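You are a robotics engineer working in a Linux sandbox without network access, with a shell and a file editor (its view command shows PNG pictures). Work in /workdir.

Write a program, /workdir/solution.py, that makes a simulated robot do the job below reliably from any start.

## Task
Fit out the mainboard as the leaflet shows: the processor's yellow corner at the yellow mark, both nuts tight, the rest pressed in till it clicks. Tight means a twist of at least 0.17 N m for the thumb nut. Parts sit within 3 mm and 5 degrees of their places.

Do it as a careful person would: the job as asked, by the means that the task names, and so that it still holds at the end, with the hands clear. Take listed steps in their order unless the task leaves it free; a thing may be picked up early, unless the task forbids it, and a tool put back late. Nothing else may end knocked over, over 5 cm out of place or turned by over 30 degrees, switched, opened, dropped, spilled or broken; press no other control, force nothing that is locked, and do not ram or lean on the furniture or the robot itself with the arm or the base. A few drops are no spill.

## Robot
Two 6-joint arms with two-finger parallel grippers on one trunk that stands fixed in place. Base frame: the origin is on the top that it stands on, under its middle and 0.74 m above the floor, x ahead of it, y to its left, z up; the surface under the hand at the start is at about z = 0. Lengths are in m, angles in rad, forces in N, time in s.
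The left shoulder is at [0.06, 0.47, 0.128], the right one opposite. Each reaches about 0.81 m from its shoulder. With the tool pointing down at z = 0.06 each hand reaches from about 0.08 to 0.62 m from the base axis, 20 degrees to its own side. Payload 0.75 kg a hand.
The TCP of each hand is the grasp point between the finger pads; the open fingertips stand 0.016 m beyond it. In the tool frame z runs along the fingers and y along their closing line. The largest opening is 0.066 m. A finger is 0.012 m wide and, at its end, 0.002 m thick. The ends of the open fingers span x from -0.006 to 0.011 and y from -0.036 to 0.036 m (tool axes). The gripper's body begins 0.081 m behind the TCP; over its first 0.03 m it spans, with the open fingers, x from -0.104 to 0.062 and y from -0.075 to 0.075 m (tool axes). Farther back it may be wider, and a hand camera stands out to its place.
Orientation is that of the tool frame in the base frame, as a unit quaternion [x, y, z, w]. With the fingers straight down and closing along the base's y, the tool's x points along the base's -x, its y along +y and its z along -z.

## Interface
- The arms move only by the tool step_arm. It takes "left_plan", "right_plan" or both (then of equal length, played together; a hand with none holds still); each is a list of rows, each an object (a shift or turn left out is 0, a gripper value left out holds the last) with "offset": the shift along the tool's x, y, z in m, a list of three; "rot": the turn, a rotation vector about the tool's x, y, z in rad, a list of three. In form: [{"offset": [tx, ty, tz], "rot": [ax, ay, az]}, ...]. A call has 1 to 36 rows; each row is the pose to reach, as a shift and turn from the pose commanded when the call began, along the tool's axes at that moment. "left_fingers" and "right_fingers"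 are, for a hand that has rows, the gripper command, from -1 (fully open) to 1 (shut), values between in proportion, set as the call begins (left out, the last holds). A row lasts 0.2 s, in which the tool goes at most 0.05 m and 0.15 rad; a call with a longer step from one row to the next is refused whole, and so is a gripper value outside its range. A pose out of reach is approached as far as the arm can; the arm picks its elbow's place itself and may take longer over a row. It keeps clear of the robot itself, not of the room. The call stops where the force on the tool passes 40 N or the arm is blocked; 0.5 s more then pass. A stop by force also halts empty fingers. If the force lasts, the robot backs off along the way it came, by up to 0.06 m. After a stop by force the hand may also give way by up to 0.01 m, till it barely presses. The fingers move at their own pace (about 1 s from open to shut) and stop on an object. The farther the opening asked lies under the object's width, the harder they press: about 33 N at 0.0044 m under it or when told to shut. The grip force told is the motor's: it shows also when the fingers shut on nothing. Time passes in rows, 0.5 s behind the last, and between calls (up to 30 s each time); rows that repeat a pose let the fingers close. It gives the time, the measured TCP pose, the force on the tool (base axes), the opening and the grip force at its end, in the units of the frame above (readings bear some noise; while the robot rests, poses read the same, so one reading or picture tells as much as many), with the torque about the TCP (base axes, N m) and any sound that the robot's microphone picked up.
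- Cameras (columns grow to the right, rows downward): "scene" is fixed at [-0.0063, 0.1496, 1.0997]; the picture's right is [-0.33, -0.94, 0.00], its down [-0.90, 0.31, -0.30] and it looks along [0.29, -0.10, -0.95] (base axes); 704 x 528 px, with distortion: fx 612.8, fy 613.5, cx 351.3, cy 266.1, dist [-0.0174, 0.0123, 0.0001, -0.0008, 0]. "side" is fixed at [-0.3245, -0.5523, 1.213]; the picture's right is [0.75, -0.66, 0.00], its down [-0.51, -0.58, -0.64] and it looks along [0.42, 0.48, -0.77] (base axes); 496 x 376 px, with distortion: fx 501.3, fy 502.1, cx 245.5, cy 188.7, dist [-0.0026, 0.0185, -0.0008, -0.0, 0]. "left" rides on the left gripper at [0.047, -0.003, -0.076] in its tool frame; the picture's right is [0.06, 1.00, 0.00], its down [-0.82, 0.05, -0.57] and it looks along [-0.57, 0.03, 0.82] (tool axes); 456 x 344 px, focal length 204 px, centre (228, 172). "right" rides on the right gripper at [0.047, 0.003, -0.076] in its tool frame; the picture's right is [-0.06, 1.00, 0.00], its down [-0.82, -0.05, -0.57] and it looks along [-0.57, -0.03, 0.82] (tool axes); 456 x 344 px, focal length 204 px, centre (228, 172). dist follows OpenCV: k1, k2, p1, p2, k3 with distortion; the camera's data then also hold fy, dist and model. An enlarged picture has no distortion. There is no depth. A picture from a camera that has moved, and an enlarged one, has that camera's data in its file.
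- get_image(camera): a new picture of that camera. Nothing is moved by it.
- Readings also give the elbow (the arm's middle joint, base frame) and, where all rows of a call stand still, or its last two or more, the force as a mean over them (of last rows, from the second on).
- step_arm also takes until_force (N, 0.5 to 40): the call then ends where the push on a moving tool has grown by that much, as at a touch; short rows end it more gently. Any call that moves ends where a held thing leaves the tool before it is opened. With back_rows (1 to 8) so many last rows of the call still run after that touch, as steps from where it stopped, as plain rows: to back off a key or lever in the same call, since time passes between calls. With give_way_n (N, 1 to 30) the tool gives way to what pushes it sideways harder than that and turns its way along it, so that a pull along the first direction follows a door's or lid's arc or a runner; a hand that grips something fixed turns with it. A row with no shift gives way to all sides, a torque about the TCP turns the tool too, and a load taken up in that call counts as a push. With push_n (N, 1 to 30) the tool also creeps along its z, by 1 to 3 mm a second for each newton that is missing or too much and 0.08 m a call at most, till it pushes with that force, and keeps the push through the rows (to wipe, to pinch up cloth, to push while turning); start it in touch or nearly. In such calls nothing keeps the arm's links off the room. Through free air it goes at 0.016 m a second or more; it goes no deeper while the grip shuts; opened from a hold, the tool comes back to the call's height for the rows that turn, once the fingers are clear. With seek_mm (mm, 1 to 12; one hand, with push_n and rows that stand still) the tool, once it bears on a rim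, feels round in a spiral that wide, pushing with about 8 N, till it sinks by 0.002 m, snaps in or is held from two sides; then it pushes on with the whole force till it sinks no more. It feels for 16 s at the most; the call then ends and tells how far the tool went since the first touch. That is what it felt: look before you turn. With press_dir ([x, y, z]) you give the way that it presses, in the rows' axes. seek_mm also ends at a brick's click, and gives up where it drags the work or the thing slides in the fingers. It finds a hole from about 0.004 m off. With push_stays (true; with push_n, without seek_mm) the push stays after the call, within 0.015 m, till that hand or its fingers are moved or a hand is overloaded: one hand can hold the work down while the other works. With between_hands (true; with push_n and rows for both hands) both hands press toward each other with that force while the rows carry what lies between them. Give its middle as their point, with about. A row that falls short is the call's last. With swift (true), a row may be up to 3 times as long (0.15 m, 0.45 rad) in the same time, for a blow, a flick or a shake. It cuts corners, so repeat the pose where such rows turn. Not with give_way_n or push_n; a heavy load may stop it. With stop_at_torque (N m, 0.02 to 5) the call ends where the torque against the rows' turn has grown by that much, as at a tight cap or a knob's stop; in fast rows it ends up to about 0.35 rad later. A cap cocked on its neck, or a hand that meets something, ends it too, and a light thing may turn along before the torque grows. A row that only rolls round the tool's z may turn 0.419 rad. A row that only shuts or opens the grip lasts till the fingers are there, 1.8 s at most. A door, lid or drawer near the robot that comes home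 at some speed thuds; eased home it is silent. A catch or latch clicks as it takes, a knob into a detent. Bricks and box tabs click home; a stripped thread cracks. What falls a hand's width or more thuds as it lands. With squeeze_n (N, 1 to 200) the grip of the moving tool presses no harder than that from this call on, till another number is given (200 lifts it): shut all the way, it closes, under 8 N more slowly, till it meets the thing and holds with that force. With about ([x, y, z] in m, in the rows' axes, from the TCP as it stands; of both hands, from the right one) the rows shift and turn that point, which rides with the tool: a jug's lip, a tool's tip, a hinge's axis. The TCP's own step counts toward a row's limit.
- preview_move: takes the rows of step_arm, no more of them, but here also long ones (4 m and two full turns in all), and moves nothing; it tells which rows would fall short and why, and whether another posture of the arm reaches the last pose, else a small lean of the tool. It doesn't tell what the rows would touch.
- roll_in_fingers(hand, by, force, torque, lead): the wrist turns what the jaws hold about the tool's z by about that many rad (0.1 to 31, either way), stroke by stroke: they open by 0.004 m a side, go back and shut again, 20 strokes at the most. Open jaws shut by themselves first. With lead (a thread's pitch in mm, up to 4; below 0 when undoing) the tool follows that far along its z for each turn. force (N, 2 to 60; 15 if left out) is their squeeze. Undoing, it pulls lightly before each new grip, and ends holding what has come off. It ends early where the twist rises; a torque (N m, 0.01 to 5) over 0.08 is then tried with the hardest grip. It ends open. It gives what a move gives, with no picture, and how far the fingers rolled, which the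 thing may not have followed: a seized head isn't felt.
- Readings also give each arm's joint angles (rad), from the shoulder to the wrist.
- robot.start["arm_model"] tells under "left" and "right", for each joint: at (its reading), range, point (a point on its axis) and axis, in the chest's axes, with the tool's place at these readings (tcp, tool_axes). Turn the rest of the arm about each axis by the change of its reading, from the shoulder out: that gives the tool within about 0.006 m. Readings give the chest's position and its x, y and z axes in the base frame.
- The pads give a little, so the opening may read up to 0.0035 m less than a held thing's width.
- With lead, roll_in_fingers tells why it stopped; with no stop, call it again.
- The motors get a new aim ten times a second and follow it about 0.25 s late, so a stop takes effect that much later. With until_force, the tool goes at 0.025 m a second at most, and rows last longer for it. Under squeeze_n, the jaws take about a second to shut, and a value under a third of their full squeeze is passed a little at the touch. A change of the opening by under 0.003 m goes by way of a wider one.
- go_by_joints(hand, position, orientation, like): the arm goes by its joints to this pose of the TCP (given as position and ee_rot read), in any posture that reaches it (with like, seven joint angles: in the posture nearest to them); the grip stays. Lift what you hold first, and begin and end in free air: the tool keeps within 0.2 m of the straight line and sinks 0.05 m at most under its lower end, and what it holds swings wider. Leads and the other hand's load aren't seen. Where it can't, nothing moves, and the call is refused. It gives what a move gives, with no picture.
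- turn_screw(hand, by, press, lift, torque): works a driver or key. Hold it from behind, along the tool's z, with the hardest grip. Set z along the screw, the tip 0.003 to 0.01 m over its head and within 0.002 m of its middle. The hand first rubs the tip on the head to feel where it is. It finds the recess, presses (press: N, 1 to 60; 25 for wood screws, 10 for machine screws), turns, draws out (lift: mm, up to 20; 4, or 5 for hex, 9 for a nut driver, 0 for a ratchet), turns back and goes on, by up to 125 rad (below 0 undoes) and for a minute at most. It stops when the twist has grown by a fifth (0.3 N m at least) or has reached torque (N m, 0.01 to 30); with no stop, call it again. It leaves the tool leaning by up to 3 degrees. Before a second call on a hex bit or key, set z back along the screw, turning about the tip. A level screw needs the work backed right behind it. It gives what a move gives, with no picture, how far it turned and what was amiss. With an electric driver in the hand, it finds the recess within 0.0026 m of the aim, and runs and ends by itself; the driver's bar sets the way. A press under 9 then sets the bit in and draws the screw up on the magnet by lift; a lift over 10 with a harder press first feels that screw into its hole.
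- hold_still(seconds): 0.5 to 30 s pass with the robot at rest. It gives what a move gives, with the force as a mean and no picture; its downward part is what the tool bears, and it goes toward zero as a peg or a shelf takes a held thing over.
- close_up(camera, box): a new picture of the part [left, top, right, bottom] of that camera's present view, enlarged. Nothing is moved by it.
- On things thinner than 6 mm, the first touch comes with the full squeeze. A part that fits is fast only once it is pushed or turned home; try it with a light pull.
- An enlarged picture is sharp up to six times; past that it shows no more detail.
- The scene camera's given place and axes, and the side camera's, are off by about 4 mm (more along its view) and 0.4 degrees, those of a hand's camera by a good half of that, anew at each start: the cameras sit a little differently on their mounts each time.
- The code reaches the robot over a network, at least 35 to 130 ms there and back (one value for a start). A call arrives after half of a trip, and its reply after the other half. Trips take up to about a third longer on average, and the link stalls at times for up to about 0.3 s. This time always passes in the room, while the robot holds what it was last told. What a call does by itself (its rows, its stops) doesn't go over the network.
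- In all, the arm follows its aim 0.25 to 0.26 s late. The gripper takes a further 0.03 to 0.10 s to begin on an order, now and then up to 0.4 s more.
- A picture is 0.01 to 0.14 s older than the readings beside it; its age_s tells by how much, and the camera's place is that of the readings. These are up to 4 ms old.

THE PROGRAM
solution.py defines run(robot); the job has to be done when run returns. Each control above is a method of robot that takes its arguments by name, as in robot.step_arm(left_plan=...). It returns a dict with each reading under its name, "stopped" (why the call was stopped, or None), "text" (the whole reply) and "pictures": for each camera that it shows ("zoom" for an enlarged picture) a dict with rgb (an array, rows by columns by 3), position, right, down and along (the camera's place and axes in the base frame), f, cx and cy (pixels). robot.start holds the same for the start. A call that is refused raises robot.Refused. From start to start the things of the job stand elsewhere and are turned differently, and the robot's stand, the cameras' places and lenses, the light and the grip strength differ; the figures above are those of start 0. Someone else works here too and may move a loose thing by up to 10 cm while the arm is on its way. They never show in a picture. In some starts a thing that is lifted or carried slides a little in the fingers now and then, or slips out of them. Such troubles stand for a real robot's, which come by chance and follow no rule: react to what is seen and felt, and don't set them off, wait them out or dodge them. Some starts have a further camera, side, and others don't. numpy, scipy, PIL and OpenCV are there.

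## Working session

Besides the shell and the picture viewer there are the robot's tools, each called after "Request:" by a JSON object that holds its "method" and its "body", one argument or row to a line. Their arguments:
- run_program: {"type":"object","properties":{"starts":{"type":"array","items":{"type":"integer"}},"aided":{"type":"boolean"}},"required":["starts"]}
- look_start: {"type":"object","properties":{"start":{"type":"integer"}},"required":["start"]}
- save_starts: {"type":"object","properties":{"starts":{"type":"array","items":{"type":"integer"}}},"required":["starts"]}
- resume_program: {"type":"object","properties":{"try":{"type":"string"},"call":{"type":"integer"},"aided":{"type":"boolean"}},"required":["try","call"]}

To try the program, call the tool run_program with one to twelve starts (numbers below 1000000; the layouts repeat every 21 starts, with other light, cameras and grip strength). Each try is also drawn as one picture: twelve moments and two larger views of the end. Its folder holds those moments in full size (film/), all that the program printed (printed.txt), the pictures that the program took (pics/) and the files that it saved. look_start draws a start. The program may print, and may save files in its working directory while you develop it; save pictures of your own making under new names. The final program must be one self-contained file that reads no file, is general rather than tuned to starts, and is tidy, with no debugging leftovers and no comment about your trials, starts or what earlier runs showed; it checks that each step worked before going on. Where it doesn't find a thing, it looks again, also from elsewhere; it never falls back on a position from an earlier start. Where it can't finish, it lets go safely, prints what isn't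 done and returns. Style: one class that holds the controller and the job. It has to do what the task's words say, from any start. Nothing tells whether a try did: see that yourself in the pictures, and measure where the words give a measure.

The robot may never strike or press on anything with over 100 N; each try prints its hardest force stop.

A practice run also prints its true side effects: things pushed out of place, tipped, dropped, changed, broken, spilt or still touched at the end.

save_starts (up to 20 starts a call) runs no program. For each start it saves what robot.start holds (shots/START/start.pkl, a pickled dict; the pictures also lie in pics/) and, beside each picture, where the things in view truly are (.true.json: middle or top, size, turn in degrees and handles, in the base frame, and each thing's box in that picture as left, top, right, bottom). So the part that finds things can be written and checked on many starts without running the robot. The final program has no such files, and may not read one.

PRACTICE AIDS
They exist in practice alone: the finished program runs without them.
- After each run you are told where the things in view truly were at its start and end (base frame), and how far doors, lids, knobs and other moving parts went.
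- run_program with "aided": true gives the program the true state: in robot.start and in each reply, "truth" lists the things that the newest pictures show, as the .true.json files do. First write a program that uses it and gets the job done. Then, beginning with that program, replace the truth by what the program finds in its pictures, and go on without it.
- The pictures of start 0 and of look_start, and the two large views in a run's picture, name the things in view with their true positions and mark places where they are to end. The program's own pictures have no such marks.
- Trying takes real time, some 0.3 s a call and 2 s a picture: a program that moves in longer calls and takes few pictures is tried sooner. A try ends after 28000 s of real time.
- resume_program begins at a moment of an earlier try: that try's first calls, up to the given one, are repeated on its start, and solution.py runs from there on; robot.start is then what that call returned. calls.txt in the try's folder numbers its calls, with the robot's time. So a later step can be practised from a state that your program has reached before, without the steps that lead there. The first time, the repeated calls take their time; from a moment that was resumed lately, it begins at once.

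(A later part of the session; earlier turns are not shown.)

```bash
cd /workdir && cat src/c_vision.py src/c_whole.py
```

```text
# ---------------------------------------------------------------- pictures

def tone(rgb):
    """Chroma and log brightness of white-balanced colours."""
    lifted = rgb + 7.0
    total = lifted.sum(-1)
    return lifted / total[..., None] - 1 / 3, np.log(total / 3)


CHROMA, BRIGHTNESS = tone(np.array([c for c, _ in COLOURS.values()], float))
STRAY = np.array([s for _, s in COLOURS.values()])
SHINY = np.isin(list(COLOURS), ("gold", "groove"))


def chroma_misfit(chroma, colour):
    """Squared, scaled distance of a chroma from that of a colour, which may be paler or deeper."""
    wanted = CHROMA[colour]
    size = np.sum(wanted * wanted, -1)
    depth = np.clip(np.sum(chroma * wanted, -1) / (size + 1e-9), 0.55, 1.5)
    return np.sum((chroma - depth[..., None] * wanted) ** 2, -1) / (0.035 ** 2 + 0.03 * size)


def tint_of(rgb):
    """The colour cast of a picture, from its bright, nearly grey pixels."""
    pixels = rgb.reshape(-1, 3)[::7] + 1.0
    total = pixels.sum(1)
    grey = (total > np.percentile(total, 60)) & (pixels.max(1) < 250)
    grey &= abs(pixels / total[:, None] - 1 / 3).max(1) < 0.07
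    tint = np.median(pixels[grey], 0) if grey.any() else np.ones(3)
    return tint / tint.mean()


class View:
    """A picture with its camera. The camera's z looks ahead, its x to the right and its y down.

    `blinds` are the parts of the robot that stand in the picture, as (shape, pose) pairs.
    """

    def __init__(self, picture, tint=(1, 1, 1), blinds=()):
        self.blinds = list(blinds)
        self.rgb = picture["rgb"].astype(np.float32) / np.float32(tint)
        self.size = np.array(self.rgb.shape[1::-1])
        self.f, self.centre = picture["f"], np.array([picture["cx"], picture["cy"]])
        axes = np.array([picture["right"], picture["down"], picture["along"]]).T
        self.pose = pose(picture["position"], Rotation.from_matrix(axes).as_matrix())

    def project(self, points):
        local = apply(inv(self.pose), points)
        return self.centre + self.f * local[..., :2] / np.maximum(local[..., 2:], 1e-4)

    def rays(self, pixels):
        flat = (np.asarray(pixels) - self.centre) / self.f
        return np.concatenate([flat, np.ones_like(flat[..., :1])], -1) @ self.pose[:3, :3].T

    def on_level(self, pixels, z):
        rays = self.rays(pixels)
        return self.pose[:3, 3] + rays * (z - self.pose[2, 3]) / np.minimum(rays[..., 2:], -1e-6)

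    def holds(self, pixels, margin=0):
        return np.all((pixels >= margin) & (pixels <= self.size - margin), -1)

    def hidden(self, pixels, things=()):
        """Which of the pixels lie outside the picture, or show the robot or one of these (shape, pose) pairs."""
        mask = np.zeros(self.size[::-1], np.uint8)
        for shape, T in [*things, *self.blinds]:
            for low, high, _, _ in shape.solids:
                corners = np.clip(self.project(apply(T, np.vstack([low, high]) * MM)), -30000, 30000)
                cv2.fillConvexPoly(mask, cv2.convexHull(corners.astype(np.int32)), 1)
        at = np.clip(pixels, 0, self.size - 1).astype(int)
        return (mask[at[..., 1], at[..., 0]] > 0) | ~self.holds(pixels)

    def sample(self, pixels):
        at = (pixels - 0.5).astype(np.float32)
        return cv2.remap(self.rgb, at[..., 0], at[..., 1], cv2.INTER_LINEAR, borderMode=cv2.BORDER_REPLICATE)


class Outline:
    """Points on the edges of a thing that a view should show, with the colours on both sides."""

    def __init__(self, view, shape, T, others=(), spacing=5.0):
        eye = view.pose[:3, 3]
        facing = shape.planes[:, :3] @ apply(inv(T), eye) > shape.planes[:, 3]
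        front = facing[shape.edges[:, 2]].astype(int) + facing[shape.edges[:, 3]]
        edges = shape.edges[(front == 1) | ((front == 2) & (shape.edges[:, 4] == 0))]
        ends = apply(T, shape.corners)[edges[:, :2]]
        depth = np.maximum(apply(inv(view.pose), ends)[..., 2].min(1), 0.03)
        length = np.minimum(norm(np.diff(view.project(ends), axis=1)[:, 0]),
                            view.f * norm(ends[:, 1] - ends[:, 0]) / depth)
        count = np.floor(length / spacing + np.arange(len(edges)) * 0.618 % 1).astype(int)
        edge = np.repeat(np.arange(len(edges)), count)
        share = (np.arange(len(edge)) - np.repeat(np.cumsum(count) - count, count) + 0.5) / count[edge]
        along = (ends[:, 1] - ends[:, 0])[edge]
        points = ends[edge, 0] + along * share[:, None]
        pixels = view.project(points)
        keep = view.holds(pixels, 4)
        edge, share, along, points, pixels = (a[keep] for a in (edge, share, along, points, pixels))
        tangent = view.project(points + along * 1e-3) - pixels
        across = tangent[:, ::-1] * (1, -1) / (norm(tangent)[:, None] + 1e-12)
        rays = np.vstack([points - eye, view.rays(pixels - 1.3 * across), view.rays(pixels + 1.3 * across)])
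        far, colour, normal, _ = (a.reshape(3, len(points), *a.shape[1:])
                                  for a in cast([(shape, T), *others, *view.blinds], eye, rays))
        crease = colour[1] == colour[2]
        keep = ((far[0] > 1 - 0.3 * MM / norm(points - eye)) & (colour[1:] != HIDDEN).all(0)
                & ~(crease & (np.sum(normal[1] * normal[2], 1) > 0.7)))
        a, b = (shape.planes[edges[edge[keep], k], :3] @ T[:3, :3].T for k in (2, 3))
        self.view, self.outward = view, (a + b) / (1 + np.sum(a * b, 1, keepdims=True))
        self.ends, self.share = edges[edge[keep], :2], share[keep]
        self.points, self.pixels, self.across = points[keep], pixels[keep], across[keep]
        self.sides = colour[1:, keep]
        contrast = (norm(CHROMA[self.sides[0]] - CHROMA[self.sides[1]]) / 0.1
                    + abs(BRIGHTNESS[self.sides[0]] - BRIGHTNESS[self.sides[1]]))
        self.weight = np.clip(contrast, 0.25, 1)

    def search(self, reach, most=4):
        """The best colour steps across each point: their offsets in pixels and how well they suit."""
        steps = np.arange(-reach - 3, reach + 4)
        line = self.pixels[:, None] + steps[:, None] * self.across[:, None]
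        tangent = self.across[:, None, ::-1] * (1, -1)
        rgb = sum(self.view.sample(line + k * tangent) for k in (-2, -1, 0, 1, 2)) / 5
        slope = norm(rgb[:, 2:] - rgb[:, :-2])
        before, here, after = slope[:, 1:-3], slope[:, 2:-2], slope[:, 3:-1]
        chroma, bright = tone(rgb)
        a, b = self.sides[:, :, None]
        hue, glare = 1, rgb.max(2) > 235
        for side, span in ((a, slice(1, -5)), (b, slice(5, -1))):
            misfit = chroma_misfit(chroma[:, span], side) * ~(glare[:, span] & SHINY[side])
            hue = hue * (np.exp(-0.5 * misfit) + 0.1) / 1.1
        step = bright[:, 5:-1] - bright[:, 1:-5] - BRIGHTNESS[b] + BRIGHTNESS[a]
        shade = np.exp(-0.5 * step ** 2 / (STRAY[a] ** 2 + STRAY[b] ** 2))
        faint = 8 + 0.12 * rgb[:, 3:-3].mean(2)
        merit = hue * shade * here ** 2 / (here ** 2 + faint ** 2) * ((here > before) & (here >= after))
        offset = steps[3:-3] + 0.5 * (before - after) / np.minimum(before - 2 * here + after, -1e-6)
        best = np.argsort(-merit, 1)[:, :most]
        merit = np.take_along_axis(merit, best, 1)
        return np.where(merit > 0, np.take_along_axis(offset, best, 1), 0), merit

    def slopes(self):
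        """Pixels across the edge for each metre that a point moves."""
        local = apply(inv(self.view.pose), self.points)
        inner = np.c_[self.across, -np.sum(self.across * local[:, :2], 1) / local[:, 2]]
        return (self.view.f / local[:, 2:] * inner) @ self.view.pose[:3, :3].T


class Fit:
    """The pose of a thing that best explains its edges in some views, near a guess.

    spread holds, as columns, the steps of one standard deviation that the guess may be off by.
    Two more unknowns let all solids be a little larger or smaller, and bright areas bleed into dark ones.
    score is the share of the expected edges that were found; covariance tells what is left unsure.
    """

    SWELL, BLEED = 0.2 * MM, 0.3

    def __init__(self, views, shape, guess, spread, others=(), tries=400):
        self.pose, self.score, self.count, self.covariance = guess, 0.0, 0, spread @ spread.T
        random = np.random.RandomState(0)
        spread = np.c_[spread, np.zeros((6, 2))]
        self.state = state = np.zeros(spread.shape[1])
        for stage in range(4):
            wide = stage < 2 and tries > 0
            slopes, offsets, merits, weights = [], [], [], []
            for view in views:
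                outline = Outline(view, shape, self.pose, others, 8.0 if wide else 4.0)
                if not len(outline.points):
                    continue
                across = outline.slopes()
                slope = np.c_[across, np.cross(outline.points - self.pose[:3, 3], across)] @ spread
                slope[:, -2] = self.SWELL * np.sum(across * outline.outward, 1)
                slope[:, -1] = self.BLEED * np.clip(np.subtract(*BRIGHTNESS[outline.sides]), -1, 1)
                reach = int(np.clip(2.5 * np.percentile(norm(slope), 80) / (1 + 2 * stage), 5, 45)) if wide else 4
                offset, merit = outline.search(reach, 6 if wide else 2)
                slopes.append(slope), offsets.append(offset), merits.append(merit), weights.append(outline.weight)
            if sum(map(len, slopes)) < 8:
                self.score = 0.0
                return
            self.slope, self.offset, self.merit, self.weight = map(np.concatenate, (slopes, offsets, merits, weights))
            self.offset += (self.slope[:, :-2] @ state[:-2])[:, None]
            self.trust = min(0.35, 60 / self.weight.sum())
            starts, blurs = state[None], (1.2, 0.8, 0.6, 0.6)
            if wide:
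                blur = float(np.clip(np.percentile(norm(self.slope), 80) / (3 + 6 * stage), 1.5, 6))
                starts = state + np.vstack([0 * state, random.randn(tries, len(state)) / (1 + 2 * stage)])
                starts = starts[np.r_[0, np.argsort(-self.likelihood(starts, blur))[:14]]]
                blurs = np.geomspace(blur, 1.0, 8)
            for blur in blurs:
                starts, firmness = self.improve(starts, blur)
            best = np.argmax(self.likelihood(starts, blur))
            state = starts[best]
            self.pose = nudged(guess, spread @ state)
        self.covariance = spread @ np.linalg.inv(firmness[best]) @ spread.T
        self.count = self.weight.sum()
        self.score = np.minimum(2 * self.pulls(state[None], 0.9)[1].max(2)[0], 1) @ self.weight / self.count
        self.state = state

    def pulls(self, states, blur):
        miss = self.offset - (states @ self.slope.T)[:, :, None]
        return miss, self.merit * np.exp(-0.5 * (miss / blur) ** 2)

    def likelihood(self, states, blur):
        found = np.log(0.08 + self.pulls(states, blur)[1].sum(2)) @ self.weight
        return self.trust * found - 0.5 * np.sum(states ** 2, 1)

    def improve(self, states, blur):
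        miss, pull = self.pulls(states, blur)
        pull = pull / (0.08 + pull.sum(2, keepdims=True)) * (self.weight * self.trust / blur ** 2)[:, None]
        firmness = np.eye(states.shape[1]) + (self.slope.T * pull.sum(2)[:, None]) @ self.slope
        force = np.sum(pull * miss, 2) @ self.slope - states
        return states + np.linalg.solve(firmness, force[..., None])[..., 0], firmness


def spread(shift, angle, rise=None, lean=None):
    """Standard deviations (mm, degrees) of a pose: sideways, in yaw, in height and in tilt."""
    rise, lean = shift if rise is None else rise, angle if lean is None else lean
    return np.diag([shift * MM, shift * MM, rise * MM, lean * DEG, lean * DEG, angle * DEG])


def locate(view, shape, guess, doubt, others, tries):
    """A fit in one view that puts little trust in how large the thing looks."""
    slack = np.r_[0.5 * MM / (shape.high - shape.low).max() * (apply(guess, shape.middle) - view.pose[:3, 3]), 0, 0, 0]
    fit = Fit([view], shape, guess, np.c_[doubt, slack], others, tries)
    fit.pose = nudged(fit.pose, -slack * fit.state[doubt.shape[1]])
    return fit


def hue_match(view, shape, T, others, shades=False):
    """How well the picture has the shape's hues, and if asked its shades, where the shape should show.

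    Each colour counts by the root of its area.
    """
    corners = np.clip(view.project(apply(T, shape.corners)), 0, view.size)
    pixels = np.stack(np.meshgrid(*np.linspace(corners.min(0), corners.max(0), 40).T), -1)
    _, colour, _, number = cast([(shape, T), *others, *view.blinds], view.pose[:3, 3], view.rays(pixels.reshape(-1, 2)))
    chroma, bright = tone(view.sample(pixels).reshape(-1, 3))
    misfit = chroma_misfit(chroma, colour)
    if shades:
        excess = bright - BRIGHTNESS[colour]
        misfit += ((excess - np.median(excess)) / STRAY[colour]) ** 2
    misfit, colour = misfit[number == 0], colour[number == 0]
    counts = np.bincount(colour, minlength=len(COLOURS))
    weight = (0.25 + np.minimum(norm(CHROMA) / 0.1, 1))[colour] / np.sqrt(counts[colour])
    return weight @ np.exp(-0.25 * misfit) / (weight.sum() + 1e-9)


def appraise(view, shape, guess, doubt, others):
    """The pose near a guess that suits the view best, as (merit, pose); the merit goes by edges and colours."""
    fit = locate(view, shape, guess, doubt, others, 800)
    return fit.score * hue_match(view, shape, fit.pose, others, True), fit.pose


def ranked(found):
    return sorted(found, key=lambda item: -item[0])


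def shortlist(view, shape, guesses, others):
    """The few poses that suit a view best, as (merit, pose), from many rough guesses."""
    guesses = sorted(guesses, key=lambda T: -hue_match(view, shape, T, others, True))[:40]
    found = ranked(appraise(view, shape, T, spread(6, 8, 5, 8), others) for T in guesses)[:8]
    return [ranked([(merit, T), appraise(view, shape, T, spread(4, 4, 5, 12), others)])[0] for merit, T in found]


def triangulate(first, second, shape, guesses, others):
    """The pose that suits two views best, as (merit, pose), from poses that suit the first."""
    def cross_check(T):
        sight = apply(T, shape.middle) - first.pose[:3, 3]
        doubt = np.c_[spread(1.2, 2, 1, 6), np.r_[sight / norm(sight) * 9 * MM, 0, 0, 0]]
        merit, T = appraise(second, shape, T, doubt, others)
        return (merit + appraise(first, shape, T, spread(1.2, 0.7), others)[0]) / 2, T

    found = ranked(map(cross_check, guesses))
    again = [cross_check(appraise(view, shape, T, spread(5, 3, 2, 6), others)[1])
             for _, T in found[:2] for view in (first, second)]
    return ranked(found + again)[0]


class Chart:
    """The table as one camera shows it, drawn from above, with how well each cell suits each colour.

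    The first view is the camera's whole picture, and the others are enlarged parts of it.
    """

    AREA, LEVEL, CELL = np.array([(0.0, -0.3), (0.68, 0.6)]), 12 * MM, 2 * MM

    def __init__(self, views):
        self.views, self.eye = views, views[0].pose[:3, 3]
        points = self.grid(self.CELL / 2)
        pixels = views[0].project(points)
        whole, seen = views[0].sample(pixels), ~views[0].hidden(pixels)
        rgb, best = whole.copy(), np.zeros(seen.shape)
        for view in views[1:]:
            pixels = view.project(points)
            margin = np.minimum(pixels, view.size - pixels).min(-1)
            if (margin > best).any():
                tile = view.sample(pixels)[margin > best]
                rgb[margin > best] = tile * np.median((whole[margin > best] + 1) / (tile + 1))
                best = np.maximum(best, margin)
        pixels = rgb[seen][::5]
        rgb *= 200 / np.median(pixels[pixels.sum(1) > np.median(pixels.sum(1))], 0)
        chroma, bright = tone(rgb)
        busy = cv2.GaussianBlur(abs(bright - cv2.GaussianBlur(bright, None, 2)), None, 2)
        plain = np.exp(-0.5 * chroma_misfit(chroma, TABLE) - (busy / 0.05) ** 2) * (bright > np.log(90))
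        coarse = functools.partial(cv2.resize, dsize=None, fx=0.5, fy=0.5, interpolation=cv2.INTER_AREA)
        self.suits = [coarse(np.float32(np.exp(-0.5 * (chroma_misfit(chroma, c) + ((bright - BRIGHTNESS[c]) / STRAY[c]) ** 2))
                                        * (1 - plain) * seen)) for c in range(HIDDEN)]
        self.suits[FINS] *= coarse(np.minimum(busy / 0.15, 1))
        self.covered = coarse(np.float32((1 - plain) * seen))
        self.points, self.tones = self.grid(self.CELL), coarse(np.float32(np.dstack([chroma * 8, bright, seen])))
        strips = cv2.morphologyEx(np.uint8(self.covered > 0.5), cv2.MORPH_OPEN, np.ones((101, 1)))
        self.beyond = (cv2.dilate(strips, np.ones((21, 7))) > 0) & (self.points[..., 1] > 0.5)
        self.middle = self.points[coarse(np.float32(seen)) > 0].mean(0)

    @classmethod
    def grid(cls, step):
        axes = [np.arange(low + step / 2, high, step) for low, high in cls.AREA.T]
        return np.stack(np.meshgrid(*axes, cls.LEVEL, indexing="ij"), -1)[:, :, 0]

    def view_of(self, shape, T):
        """The enlarged view that shows a thing best."""
        corners = apply(T, shape.corners)
        return max(self.views[1:] or self.views,
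                   key=lambda view: np.minimum(view.project(corners), view.size - view.project(corners)).min())

    def hidden_by(self, things):
        """The cells that are out of sight or show one of these (shape, pose) pairs."""
        return self.views[0].hidden(self.views[0].project(self.points), things)

    def changed_since(self, earlier):
        """The cells near which the same camera now shows something else, or that it did not show both times."""
        changed = (norm(self.tones - earlier.tones) > 0.4) | (self.tones[..., -1] < 1)
        changed = cv2.morphologyEx(np.uint8(changed), cv2.MORPH_OPEN, np.ones((2, 2)))
        return cv2.erode(cv2.dilate(changed, np.ones((23, 23))), np.ones((15, 15))) > 0

    def clutter(self, things):
        """For each cell, how far it is to the nearest thing on the table that is none of these (shape, pose) pairs."""
        known = cv2.dilate(np.uint8(self.hidden_by(things) | self.beyond), np.ones((9, 9)))
        rest = cv2.morphologyEx(np.uint8(self.covered > 0.5) & (1 - known), cv2.MORPH_OPEN, np.ones((4, 4)))
        return cv2.distanceTransform(1 - rest, cv2.DIST_L2, 5) * self.CELL

    def candidates(self, shape, poses, count, barred):
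        """The places that look most like the shape in one of these poses about the origin, each as (likeness, pose)."""
        likeness = []
        for T in poses:
            T = shifted(T, self.middle * (1, 1, 0))
            corners = self.views[0].on_level(self.views[0].project(apply(T, shape.corners)), self.LEVEL)
            half = int(abs(corners - self.middle).max() / self.CELL) + 4
            cells = np.stack(np.meshgrid(*[np.arange(-half, half + 1)] * 2, 0, indexing="ij"), -1) * self.CELL
            _, colour, _, number = cast([(shape, T)], self.eye, cells.reshape(-1, 3) + self.middle - self.eye)
            colour, inside = colour.reshape(cells.shape[:2]), number.reshape(cells.shape[:2]) == 0
            ring = (cv2.dilate(np.uint8(inside), np.ones((7, 7))) > cv2.dilate(np.uint8(inside), np.ones((3, 3))))
            areas = np.bincount(colour[inside], minlength=len(COLOURS))
            weight = areas ** 1.5 / (areas + 0.05 * areas.sum()) * (0.5 + np.minimum(norm(CHROMA) / 0.1, 1))
            likeness.append(sum(cv2.filter2D(self.suits[c], -1, weight[c] / weight.sum()
                                             * ((colour == c) / areas[c] - 0.6 * ring / ring.sum()))
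                                for c in np.flatnonzero(weight > 0.03 * weight.sum())))
        best, which, found = np.where(barred | self.beyond, -1, np.max(likeness, 0)), np.argmax(likeness, 0), []
        for _ in range(count):
            cell = np.unravel_index(best.argmax(), best.shape)
            found.append((best[cell], shifted(poses[which[cell]], self.points[cell] * (1, 1, 0))))
            best[norm(self.points - self.points[cell]) < 0.35 * norm(shape.high - shape.low)] = -1
        return found

    def leaflets(self):
        """The poses of the leaflets that stand at the far side of the table."""
        view = self.views[0]
        bright = cv2.GaussianBlur(view.rgb.min(2), None, 2)
        places = np.array([(-88 + 0.454 * w, u, 0.891 * w) for u, w in PRINTED + BLANK]) * MM
        feet = np.stack(np.meshgrid(np.arange(0.45, 0.8, 0.005), np.arange(-0.6, 0.5, 0.005), 0), -1).reshape(-1, 3)
        yaws, scores = np.arange(-20, 21, 2) * DEG, []
        for yaw in yaws:
            pixels = view.project(feet[:, None] + places @ turn(UP * yaw).T)
            at = np.float32(pixels - 0.5)
            values, inside = cv2.remap(bright, at[..., 0], at[..., 1], cv2.INTER_LINEAR), ~view.hidden(pixels)
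            paper = np.sum(values * inside * (np.arange(len(places)) >= len(PRINTED)), 1, keepdims=True) \
                / (inside[:, len(PRINTED):].sum(1, keepdims=True) + 1e-9) + 1
            printed, blank = np.split(values / paper, [len(PRINTED)], 1)
            marks = np.c_[np.clip((0.9 - printed) / 0.3, -1, 1), np.clip(1 - abs(blank - 1) / 0.15, -1, 1)]
            scores.append(np.minimum(*(part.mean(1) for part in np.split(marks * inside, [len(PRINTED)], 1))))
        scores, found = np.array(scores), []
        while scores.max() > 0.42 and len(found) < 2:
            near = abs(feet[:, 1] - feet[scores.max(0).argmax(), 1])
            weight = np.maximum(scores - scores.max() + 0.12, 0) * (near < 0.03)
            found.append(flat_pose(*weight.sum(0) @ feet / weight.sum(), weight.sum(1) @ yaws / weight.sum()))
            scores[:, near < 0.42] = 0
        return found
```

```bash
cd /workdir && cat src/d_arm.py src/e_parts.py src/f_motion.py
```

```text
# ---------------------------------------------------------------- arms

class Arm:
    """The kinematics of one arm, and what has been learnt of the errors in its readings.

    Angles are those that the readings imply. The errors are a shift of the base (3), offsets of the
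    joints (6) and a step of the camera on its mount (6); they are fitted to sightings of the board.
    """

    DOUBT = np.r_[15 * MM, 15 * MM, 7 * MM, 0.035, 0.012, 0.012, 0.08, 0.04, 0.04, [2.7 * MM] * 3, [0.3 * DEG] * 3]
    NOISE = np.diag([0.6 * MM] * 3 + [0.15 * DEG] * 3) ** 2
    PLAY = np.array([0.005, 0.0095, 0.0055, 0.001, 0.001, 0.004])
    SAG = np.array([[-7, -2, -4, -12, -8, -10], [7, 32, 24, 12, 8, 10]]) * 1e-3
    STIFFNESS = np.array([60, 250, 240, 42, 60, 20])

    def __init__(self, hand, start):
        self.hand, model = hand, start["arm_model"][hand]
        T, points, limits = pose(start["chest position"]), [], []
        for at, span, point, axis in zip(*(np.array(model[key]) for key in ("at", "range", "point", "axis"))):
            if span[1] > span[0]:
                points.append(apply(T, point))
                limits.append(np.sort(span * np.sign(np.sum(T[:3, :3] @ axis))))
                T = T @ pose(point, turn(-at * axis / norm(axis))) @ pose(-point)
        self.shoulder, self.upper = points[1], (points[2] - points[1]) * (1, 0, 1)
        self.forearm, self.palm = norm(points[4] - points[2]), norm(apply(T, model["tcp"]) - points[4])
        self.low, self.high = np.array(limits).T
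        self.errors, self.covariance, self.sightings = np.zeros(15), np.diag(self.DOUBT ** 2), []
        self.read(start)
        self.lens = View(start["pictures"][hand])
        self.mount = inv(self.forward(self.angles)) @ self.lens.pose
        self.sag = self.SAG.mean(0)
        self.aim = self.angles - self.sag
        self.load, self.grasp, self.jolted, self.calibrated = None, None, False, False

    def read(self, reply):
        rotation = Rotation.from_quat(reply[self.hand + "_ee_rot"]).as_matrix()
        self.angles = self.inverse(pose(reply[self.hand + "_position"], rotation))
        self.joints = list(reply[self.hand + "_joint angles"])
        self.opening, self.squeeze = reply[self.hand + "_opening"], reply[self.hand + "_grip_force"]
        self.force = np.array(reply.get(self.hand + "_mean force", reply[self.hand + "_force"]))
        self.twist = reply[self.hand + "_torque"] @ -rotation[:, 2]

    def elbow(self, angles):
        return self.shoulder + Rotation.from_euler("ZY", angles[..., :2]).as_matrix() @ self.upper

    def forward(self, angles):
        forearm = Rotation.from_euler("ZY", np.stack([angles[..., 0], angles[..., 1] + angles[..., 2]], -1))
        rotation = (forearm * Rotation.from_euler("ZYZ", angles[..., 3:])).as_matrix()
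        return pose(self.elbow(angles) + self.forearm * forearm.apply(UP) + self.palm * rotation[..., 2], rotation)

    def inverse(self, T):
        """The angles with the elbow up and the wrist bent forward; out of reach, the elbow passes its limit."""
        wrist = T[..., :3, 3] - self.palm * T[..., :3, 2] - self.shoulder
        upper, lean, length = norm(self.upper), np.arctan2(self.upper[0], self.upper[2]), norm(wrist)
        bend = np.arccos(np.clip((length ** 2 - upper ** 2 - self.forearm ** 2) / (2 * upper * self.forearm), -1, 1))
        waist = np.arctan2(wrist[..., 1], wrist[..., 0])
        pitch = (np.arctan2(norm(wrist[..., :2]), wrist[..., 2])
                 - np.arctan2(self.forearm * np.sin(bend), upper + self.forearm * np.cos(bend)))
        forearm = Rotation.from_euler("ZY", np.stack([waist, pitch + bend], -1)).as_matrix()
        R = np.swapaxes(forearm, -1, -2) @ T[..., :3, :3]
        return np.stack([waist, pitch - lean, bend + lean, np.arctan2(R[..., 1, 2], R[..., 0, 2]),
                         np.arccos(np.clip(R[..., 2, 2], -1, 1)), np.arctan2(R[..., 2, 1], -R[..., 2, 0])], -1)

    def tool(self, angles=None, errors=None):
        """Where the tool truly is."""
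        angles, errors = self.angles if angles is None else angles, self.errors if errors is None else errors
        return shifted(self.forward(angles + errors[3:9]), errors[:3])

    def body(self):
        """The arm's links and hand as (shape, pose) pairs."""
        tool = self.tool()
        joints = [self.shoulder, self.elbow(self.angles), apply(tool, -self.palm * UP)]
        return ([(LINK, pose(a, swing(UP, b - a))) for a, b in zip(joints, joints[1:])]
                + [(HAND_BODY, tool), (fingers(self.opening, 3), tool)])

    def camera(self, angles=None, errors=None):
        errors = self.errors if errors is None else errors
        return self.tool(angles, errors) @ nudged(self.mount, errors[9:])

    def view(self):
        self.lens.pose = self.camera()
        return self.lens

    def solve(self, T):
        """The angles that bring the tool truly to T."""
        return self.inverse(shifted(T, -self.errors[:3])) - self.errors[3:9]

    def straight(self, start, goal):
        """The angles along a straight way of the tool."""
        step = gap(goal, start)
        return self.solve(nudged(start, np.linspace(0, step, 2 + int(norm(step[:3]) / 0.01 + norm(step[3:]) / 0.05))[1:]))

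    def rising(self, T, height):
        """The angles on the way straight up from T to this height, as far as the arm goes."""
        path = self.solve(shifted(T, UP * np.arange(0, max(height - T[2, 3], 1e-6), 0.01)[:, None]))
        return path[:1 + np.cumprod(self.room(path[1:]) > 0.03).sum()] if len(path) > 1 else path

    def aims(self, path, wrench):
        """The commands for a list of angles: each joint is led by its play and by what it yields to the wrench."""
        recent = path[1:] - path[np.maximum(np.arange(1, len(path)) - 3, 0)]
        return path[1:] - self.sag + self.PLAY * np.clip(recent / 0.002, -1, 1) + self.give(wrench)

    def give(self, wrench):
        """How far the commands must lead the joints for the tool to push with this wrench."""
        return wrench @ gap(self.forward(self.angles + 1e-6 * np.eye(6)), self.forward(self.angles)).T / 1e-6 / self.STIFFNESS

    def room(self, angles):
        """How far (rad) the angles stay inside the range in which the arm moves well."""
        low = np.maximum(self.low, [-2.0, -1.5, 0.5, -2.2, 0.3, -3.0])
        both = np.stack([angles, angles + self.errors[3:9]])
        return np.minimum(both - low, np.minimum(self.high, [2.0, 1.2, 2.9, 2.2, 2.2, 3.0]) - both).min((0, -1))

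    def fouls_base(self, angles, opening):
        """Whether the hand would come nearer to the arm's own base than the robot lets it."""
        points = apply(self.forward(angles), hand_skin(opening, 15))
        allowed = np.interp(points[:, 2], (0.02, 0.05, 0.1, 0.2, 0.25), (0.127, 0.119, 0.103, 0.103, 0.05))
        return np.any(norm(points[:, :2] - self.shoulder[:2]) < allowed)

    def slopes(self, angles):
        here = self.camera(angles)
        return np.stack([gap(self.camera(angles, self.errors + 1e-6 * e), here) for e in np.eye(15)], -1) / 1e-6

    def camera_doubt(self, angles):
        slopes = self.slopes(angles)
        return slopes @ self.covariance @ np.swapaxes(slopes, -1, -2) + self.NOISE

    def learn(self, angles, camera, covariance):
        """Takes in that the camera was found at this pose, and fits the errors anew."""
        self.sightings.append((angles, camera, np.linalg.inv(covariance + self.NOISE)))
        angles, cameras, firmness = map(np.array, zip(*self.sightings))
        for step in range(4):
            miss, slopes = gap(cameras, self.camera(angles)), self.slopes(angles)
            weight = 1 / (1 + (step > 1) * np.einsum("ni,nij,nj->n", miss, firmness, miss) / 20)
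            pull = np.einsum("n,nik,nij->nkj", weight, slopes, firmness)
            self.covariance = np.linalg.inv(np.diag(self.DOUBT ** -2.0) + (pull @ slopes).sum(0))
            self.errors = self.errors + self.covariance @ (np.einsum("nkj,nj->k", pull, miss)
                                                           - self.errors / self.DOUBT ** 2)


# ---------------------------------------------------------------- things and the ways to hold them

TIP = np.array([1.75, 0, 16]) * MM
WIDEST = 66 * MM
SURE = 0.13

Grasp = collections.namedtuple("Grasp", "tool width cost")


class Thing:
    def __init__(self, shape, T=None):
        self.shape, self.pose = shape, T


class Part(Thing):
    """A part of the kit. Its seat on the board is x, y, z (mm) and yaw (degrees); it fits in `turns` equal turns.

    `rim` is the height over the seat at which a part rests that has missed it, and `force` is what makes it click.
    `grasps` serve to put it in, `spare` ones to move it about, and `thumbs` to press on its top.
    `slots` are its places in the foam holder, and `needs` names the part that has to be in before it.
    It is laid out on one of its `rests` and may end up on one of its `falls`; to get a better grasp it is set
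    down on a face of its first stage, or failing that of the next.
    """

    def __init__(self, name, shape, seat, turns, grasps, spare, rim, force=0, thumbs=(), slots=(), needs=None):
        super().__init__(shape)
        self.name, self.needs, self.rim, self.force = name, needs, rim * MM, force
        self.grasps, self.spare, self.thumbs = grasps, spare, thumbs
        self.seats = [flat_pose(*np.array(seat[:3]) * MM, (seat[3] + 360 * k / turns) * DEG) for k in range(turns)]
        self.slots = [flat_pose(0, 0, 0, a) @ flat_pose(*np.array(slot[:3]) * MM, slot[3] * DEG + b)
                      for slot in slots for a in (0, np.pi) for b in (0, np.pi)[:3 - turns]]
        self.flat = bool(slots) and shape is not STICK
        self.faces = [shape.resting(down) for down in (-UP, Y, -Y, X, -X, UP)]
        self.falls = [self.faces[k] for k in (0, 5, 1, 3, 2, 4)[:2 + max(4 // turns, 1)]]
        self.rests, self.stages = self.faces[:1], [self.faces[:1], self.faces[3:5]]
        if slots:
            self.rests, self.stages = self.faces[1:3], [self.faces[1:3] if self.flat else self.faces[1:5]]
        elif shape is not COOLER:
            self.stages[1] = self.faces[1:5]
        if shape is PROCESSOR:
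            self.rests = [pose(-REST.low * UP)]
        if shape in (NETWORK_CARD, SOUND_CARD):
            self.rests = [shape.resting(side * Y + lean * UP) for side in SIDES for lean in (-0.4, 0, 0.4)]
        if shape is NUT:
            self.falls.append(shape.resting(Y - 0.93 * UP))
        self.skin = shape.skin(8)
        self.seat, self.merit, self.fast, self.upset, self.misses = None, 0, False, False, 0

    def lies(self, faces):
        """The poses about the origin in which it lies on one of these faces."""
        return [T for face in faces for T in yawed(face, len(self.seats) if abs(face[2, 2]) > 0.9 else 1)]

    def lose(self):
        self.pose, self.merit = None, 0

    def around(self, margin=12 * MM):
        return np.array(list(itertools.product(*zip(self.shape.low - margin, self.shape.high + margin))))

    def stand_off(self, grasp, distance):
        """The tool's pose on its way down to a grasp, with the fingertips still this far over the part's top."""
        out = self.pose[2, :3] - grasp.tool[:3, 1] * (self.pose[2, :3] @ grasp.tool[:3, 1])
        out /= norm(out) + 1e-9
        return self.pose @ shifted(grasp.tool, out * ((self.shape.corners - apply(grasp.tool, TIP)) @ out + distance).max())

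    def has_entered(self, miss):
        """Whether it has found its way in, if it is by this step off its seat."""
        if self.shape is PROCESSOR:
            return abs(miss[:2]).max() < 1.1 * MM and miss[2] + self.shape.high[0] * abs(miss[3:5]).sum() < 1.9 * MM
        highest = 3.5 * MM if self.shape is COOLER else 0.6 * self.rim + 2.5 * MM
        return norm(miss[:2]) < 2.7 * MM and miss[2] < highest and norm(miss[3:5]) < 10 * DEG

    def look_alikes(self):
        """The steps about its middle that leave its outline much the same."""
        size = self.shape.high - self.shape.low
        quarters = 4 // len(self.seats) if abs(size[0] - size[1]) < MM else 2 // len(self.seats)
        turns = [turn(UP * k * 2 * np.pi / len(self.seats) / quarters) for k in range(1, quarters)]
        if abs(self.pose[2, 2]) < 0.7:
            turns += [turn(X * np.pi), turn(Y * np.pi)]
        return [pose(self.shape.middle - R @ self.shape.middle, R) for R in [np.eye(3)] + turns]


def pinch(place, axis, width, leans=(0, 0), out=UP):
    """The ways to put the fingertips at this place (mm) of a part, coming from `out` and leaning about the axis."""
    grasps = []
    for angle in np.arange(leans[0], leans[1] + 1, 6) * DEG:
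        along = turn(axis * angle) @ -out
        for closing in (axis, -axis):
            R = np.array([np.cross(closing, along), closing, along]).T
            cost = min(abs(angle) / 0.3, 3) + norm(np.array(place[:2])) / 20
            grasps.append(Grasp(pose(np.array(place) * MM - R @ TIP, R), width * MM, cost))
    return grasps


def all_round(height, width, ways, lean=0):
    axes = [turn(UP * np.pi * k / ways) @ X for k in range(ways)]
    return [grasp for axis in axes for grasp in pinch((0, 0, height), axis, width, (-lean, lean))]


def flatways(places, depth, height):
    """The ways to take a flat part across its height when it lies on either face; deep ones are better."""
    return [grasp._replace(cost=grasp.cost + 1.3 * (depth - deep)) for x in places for side in SIDES for deep in {depth, 1.6}
            for grasp in pinch((x, -deep * side, height / 2), UP, height, (-30, 30), side * Y)]


def kit():
    """The parts in the order of the leaflet."""
    nut = dict(turns=12, grasps=all_round(10.5, 24, 6, 12), spare=all_round(10.5, 24, 6, 180), rim=17.5, needs="cooler")
    memory = dict(turns=1, grasps=[grasp for x in range(-30, 31, 15) for grasp in pinch((x, 0, 20), Y, 6.7, (-42, 42))],
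                  spare=flatways((-44, -22, 0, 22, 44), 1.6, 36), rim=6.2, force=32,
                  thumbs=pinch((0, 0, 36), X, 66, (-6, 6)), slots=[(-30, 30, 10, 90), (10, 30, 10, 90)])
    card = dict(turns=1, grasps=[grasp for x in (0, 12, -12) for grasp in pinch((x, 0, 27), Y, 8, (-42, 42))],
                spare=flatways((-32, -16, 0, 16, 32), 5, 50), rim=6.2, force=34,
                thumbs=pinch((0, 0, 50), X, 66, (-6, 6)), slots=[(0, -60, 10, 0), (0, -100, 10, 0)])
    sink = ([grasp for y in (0, -7, 7) for grasp in pinch((0, y, 11.5), X, 27.9, (-42, 42))]
            + [grasp for x in (-9, 9) for grasp in pinch((x, 0, 11.5), Y, 27.9, (-12, 12))])
    stick = pinch((0, 0, 30), Y, 7.2, (-42, 42)) + pinch((0, 0, 30), X, 17, (-54, 54))
    return [
        Part("processor", PROCESSOR, (-22, 22, 23, 0), 1, pinch((0, 0, 2.8), Y, 30, (-6, 6)), all_round(2.8, 30, 2, 12), 2.7),
        Part("cooler", COOLER, (-22, 22, 29, 0), 2, all_round(22, 52, 2, 30),
             pinch((0, 0, 22), X, 52, (-180, 180)) + pinch((0, 0, 22), Y, 52, (-84, 84)), 19.5, needs="processor"),
        Part("first nut", NUT, (-22, 65, 34, 0), **nut),
        Part("second nut", NUT, (-22, -21, 34, 0), **nut),
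        Part("beeper", BEEPER, (21, -30, 22.5, 0), 12, all_round(4, 13.6, 6, 18), all_round(6, 13.6, 6, 180), 4.7, 18,
             all_round(13, 4, 6)),
        Part("fan", FAN, (-22, 22, 65.5, 0), 4, all_round(4, 49.8, 2, 18), all_round(7, 49.8, 2, 180), 6, 26,
             all_round(15, 46, 2), needs="cooler"),
        Part("first memory module", MEMORY, (45, 18, 20.7, 90), **memory),
        Part("second memory module", MEMORY, (75, 18, 20.7, 90), **memory),
        Part("network card", NETWORK_CARD, (-36, -48, 20.7, 0), **card),
        Part("sound card", SOUND_CARD, (-36, -76, 20.7, 0), **card),
        Part("heat sink", SINK, (37, -69, 20.2, 0), 2, sink, all_round(8, 27.9, 2, 180), 1.6, 22, pinch((0, 0, 17), Y, 16)),
        Part("boot stick", STICK, (73, -68, 22.5, 0), 2, stick,
             pinch((0, 0, 30), X, 17, (-180, 180)) + pinch((0, 0, 30), Y, 7.2, (-180, 180)), 10.5, 30,
             pinch((0, 0, 47), X, 9, (-6, 6)), [(46, 30, 5, 0)]),
    ]


# ---------------------------------------------------------------- the job

class Trouble(Exception):
    """A step did not work out."""


class Job:
    """Controls the robot and fits out the mainboard."""

    def __init__(self, robot):
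        self.robot = robot
        self.arms = self.left, self.right = Arm("left", robot.start), Arm("right", robot.start)
        self.tints = {name: tint_of(picture["rgb"]) for name, picture in robot.start["pictures"].items()}
        self.board, self.holder, self.rest, self.parts = Thing(BOARD), Thing(HOLDER), Thing(REST), kit()
        self.cooler = self.parts[1]
        self.fixtures = [Thing(POLE, np.eye(4))] + [Thing(ARM_BASE, flat_pose(*arm.shoulder[:2])) for arm in self.arms]
        self.leaflets, self.overview, self.first_sight, self.laid_out = [], None, None, []
        self.clutter = np.ones(Chart.grid(Chart.CELL).shape[:2])
        self.clicks, self.setbacks, self.random = 0, 0, np.random.RandomState(0)

    # ------------------------------------------------------------ moving

    def call(self, control, **arguments):
        """Uses one of the robot's controls and takes in its readings and sounds."""
        try:
            reply = getattr(self.robot, control)(**arguments)
        except self.robot.Refused as refusal:
            raise Trouble(f"the robot refused a call ({refusal})") from None
        for arm in self.arms:
            if arm.hand + "_position" in reply:
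                arm.read(reply)
        sounds = " ".join(line for line in reply["text"].splitlines() if "heard" in line)
        self.clicks += "snap" in sounds or "click" in sounds
        if "pop" in sounds:
            for part in self.parts:
                part.fast = part.fast and not part.force
        return reply

    def send(self, arm, aims, opening=None, **options):
        """One call that commands these angles, row by row."""
        steps = gap(inv(arm.forward(arm.aim)) @ arm.forward(np.array(aims)), np.eye(4))
        options[arm.hand + "_plan"] = [{"offset": list(step[:3]), "rot": list(step[3:])} for step in steps]
        if opening is not None:
            options[arm.hand + "_fingers"] = float(np.clip(1 - 2 * opening / WIDEST, -1, 1))
        reply = self.call("step_arm", **options)
        arm.aim = aims[-1]
        return reply

    def play(self, arm, aims, **options):
        """Commands any number of rows. Returns why the arm stopped short, if it did."""
        aims = list(np.linspace(arm.aim, aims[0], 2 + int(abs(aims[0] - arm.aim).max() / 0.025))[1:-1]) + list(aims)
        for first in range(0, len(aims), 36):
            reply = self.send(arm, aims[first:first + 36], **options)
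            stopped = reply["stopped"] or ("out of reach" in reply["text"] and "out of reach")
            if stopped:
                arm.aim = arm.angles
                return stopped
        return None

    def follow(self, arm, path, pace=1.0, rest=1, wrench=None, **options):
        """Runs through a list of angles, in free air or pushing with a wrench. Returns why it stopped short, if so."""
        path = np.vstack([arm.angles, path])
        steps = gap(arm.forward(path[1:]), arm.forward(path[:-1]))
        length = np.r_[0, np.cumsum(np.maximum(norm(steps[:, :3]) / 0.034, norm(steps[:, 3:]) / 0.11) + 1e-6)]
        marks = np.linspace(0, length[-1], 2 + int(length[-1] / pace))
        path = np.stack([np.interp(marks, length, joint) for joint in path.T], 1)
        aims = list(arm.aims(path, np.zeros(6) if wrench is None else wrench))
        stopped = self.play(arm, aims + aims[-1:] * (rest + (length[-1] > 1)), **options)
        if wrench is None and not stopped:
            arm.sag = np.clip(arm.sag + (arm.angles - path[-1]) * np.clip(length[-1] / 3, 0.4, 0.9), *arm.SAG)
        return stopped

    def line(self, arm, goal, pace=1.0, **options):
        return self.follow(arm, arm.straight(arm.tool(), goal), pace, **options)

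    def push(self, arm, goal, force, sway):
        """Leans on the goal with a downward force (N), which sways once round an ellipse to overcome friction."""
        aim = arm.aims(np.array([arm.angles, arm.solve(goal)]), np.zeros(6))[0]
        angles = np.arange(6) * np.pi / 3
        forces = np.vstack([np.c_[np.sin(angles), np.cos(angles)] @ sway, np.zeros((2, 3))]) - force * UP
        return self.play(arm, aim + arm.give(np.c_[forces, np.cross(goal[:3, :3] @ TIP, forces)]))

    def ease(self, arm):
        """Stops pushing."""
        self.follow(arm, [arm.angles], wrench=np.zeros(6))

    def settle(self, arm, goal, within=0.7 * MM, tries=3):
        """Corrects in free air till the fingertips are at their goal."""
        for _ in range(tries):
            miss = gap(goal @ pose(TIP), arm.tool() @ pose(TIP))
            if norm(miss[:3]) < within and norm(miss[3:]) < within / (60 * MM):
                break
            self.line(arm, goal)

    def grip(self, arm, opening, **options):
        rows = 2 + int(abs(opening - arm.opening) / (12 * MM))
        return self.send(arm, [arm.aim] * rows, opening, **options)

    def route(self, arm, goal, opening=None):
        """A clear way to the goal: straight up, over in an arch and straight down. At worst, the way up is taken on trust."""
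        share = np.linspace(0, 1, 32)[1:-1, None]
        arches = (0, 0), (0.12, 0), (0.25, 0.15), (0.4, 0.35), (0.45, 0.15), (0.7, 0.6), (0.8, 0.3), (0, -0.25)
        demands = (0.03, False), (0.012, False), (0.012, True)
        for (margin, trusting), (lean, bend), height in itertools.product(demands, arches, (0, 0.11, 0.15, 0.2)):
            up, down = (arm.rising(T, height) for T in (arm.tool(), goal))
            over = up[-1] + (down[-1] - up[-1]) * share
            over += np.sin(np.pi * share) ** 0.7 * (0, -lean, bend, 0, lean - bend, 0)
            over[:, 4] = np.minimum(over[:, 4], 2.1 + abs(np.cos(np.pi * share[:, 0])))
            path = np.vstack([up, over, down[::-1]])
            if self.is_clear(arm, path[(len(up) - 1) * trusting:], opening, margin):
                return path
        raise Trouble("no clear way for the arm")

    def travel(self, arm, goal, opening=None):
        if self.follow(arm, self.route(arm, goal, opening), opening=opening):
            raise Trouble("the arm was stopped on its way")

    def park(self, arm, swung=0.75):
        """Takes the hand out of the way of the work and of the scene camera."""
        goal = flat_pose(*arm.shoulder[:2], 0.3, swung * np.sign(arm.shoulder[1])) @ pose(X * 0.19, turn(Y * np.pi))
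        if norm(gap(goal, arm.tool())[:3]) > 0.05:
            self.travel(arm, goal)
            self.anchor(arm)

    def anchor(self, arm):
        """Commands the pose that is on record outright; all other commands count from the one before."""
        T = arm.forward(arm.aim)
        with contextlib.suppress(Trouble):
            if self.call("go_by_joints", hand=arm.hand, position=list(T[:3, 3]), like=arm.joints,
                         orientation=list(Rotation.from_matrix(T[:3, :3]).as_quat()))["stopped"]:
                arm.aim = arm.angles

    def employ(self, arm):
        """Makes ready to work with one arm alone."""
        self.park(self.right if arm is self.left else self.left)
        if not arm.calibrated:
            self.calibrate(arm)

    # ------------------------------------------------------------ keeping clear

    def things(self, *without):
        held = (self.left.load, self.right.load)
        return [thing for thing in [self.board, self.holder, self.rest] + self.fixtures + self.leaflets + self.parts
                if thing.pose is not None and thing not in without + held]

    def scenery(self, *without):
        """All that may hide or lie behind a thing in a picture, as (shape, pose) pairs."""
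        return ([(thing.shape, thing.pose) for thing in self.things(*without)]
                + [(arm.load.shape, arm.tool() @ arm.grasp) for arm in self.arms if arm.load and arm.load not in without])

    def clearance(self, points, limit, *without):
        """How far the points keep from the table and all that is on it, up to a limit."""
        return self.distance(points, min(limit, points[:, 2].min()), *without)

    def distance(self, points, limit, *without):
        """How far the points keep from the known things and from other clutter, up to a limit."""
        cells = np.clip((points[:, :2] - Chart.AREA[0]) // Chart.CELL, 0, np.array(self.clutter.shape) - 1).astype(int)
        aside = np.hypot(self.clutter[cells[:, 0], cells[:, 1]], np.maximum(points[:, 2] - 0.04, 0)) - 2 * MM
        limit = min(limit, aside.min())
        low, high = points.min(0), points.max(0)
        for thing in self.things(*without):
            middle = apply(thing.pose, thing.shape.middle)
            if norm(np.clip(middle, low, high) - middle) < norm(thing.shape.high - thing.shape.middle) + limit:
                limit = thing.shape.distance(apply(inv(thing.pose), points), limit)
        return limit

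    def is_clear(self, arm, path, opening, margin):
        """Whether the hand and its load keep the margin from everything, or at least come no closer than at the ends."""
        if arm.room(path).min() < min(0, arm.room(path[0])):
            return False
        opening = max(arm.opening, opening or 0)
        if not arm.fouls_base(path[0], opening) and any(arm.fouls_base(angles, opening) for angles in path[1:-1:2]):
            return False
        points = hand_skin(opening, 15)
        if arm.load:
            points = np.vstack([points, apply(arm.grasp, arm.load.skin)])
        tools = arm.tool(path)
        ends = [self.clearance(apply(tools[k], points), margin) - 2 * MM for k in (0, -1)]
        for T in tools[1:-1]:
            wanted = min(margin, *(end + 0.4 * norm(T[:2, 3] - tools[k][:2, 3]) for end, k in zip(ends, (0, -1))))
            if self.clearance(apply(T, points), wanted) < wanted:
                return False
        return True
```

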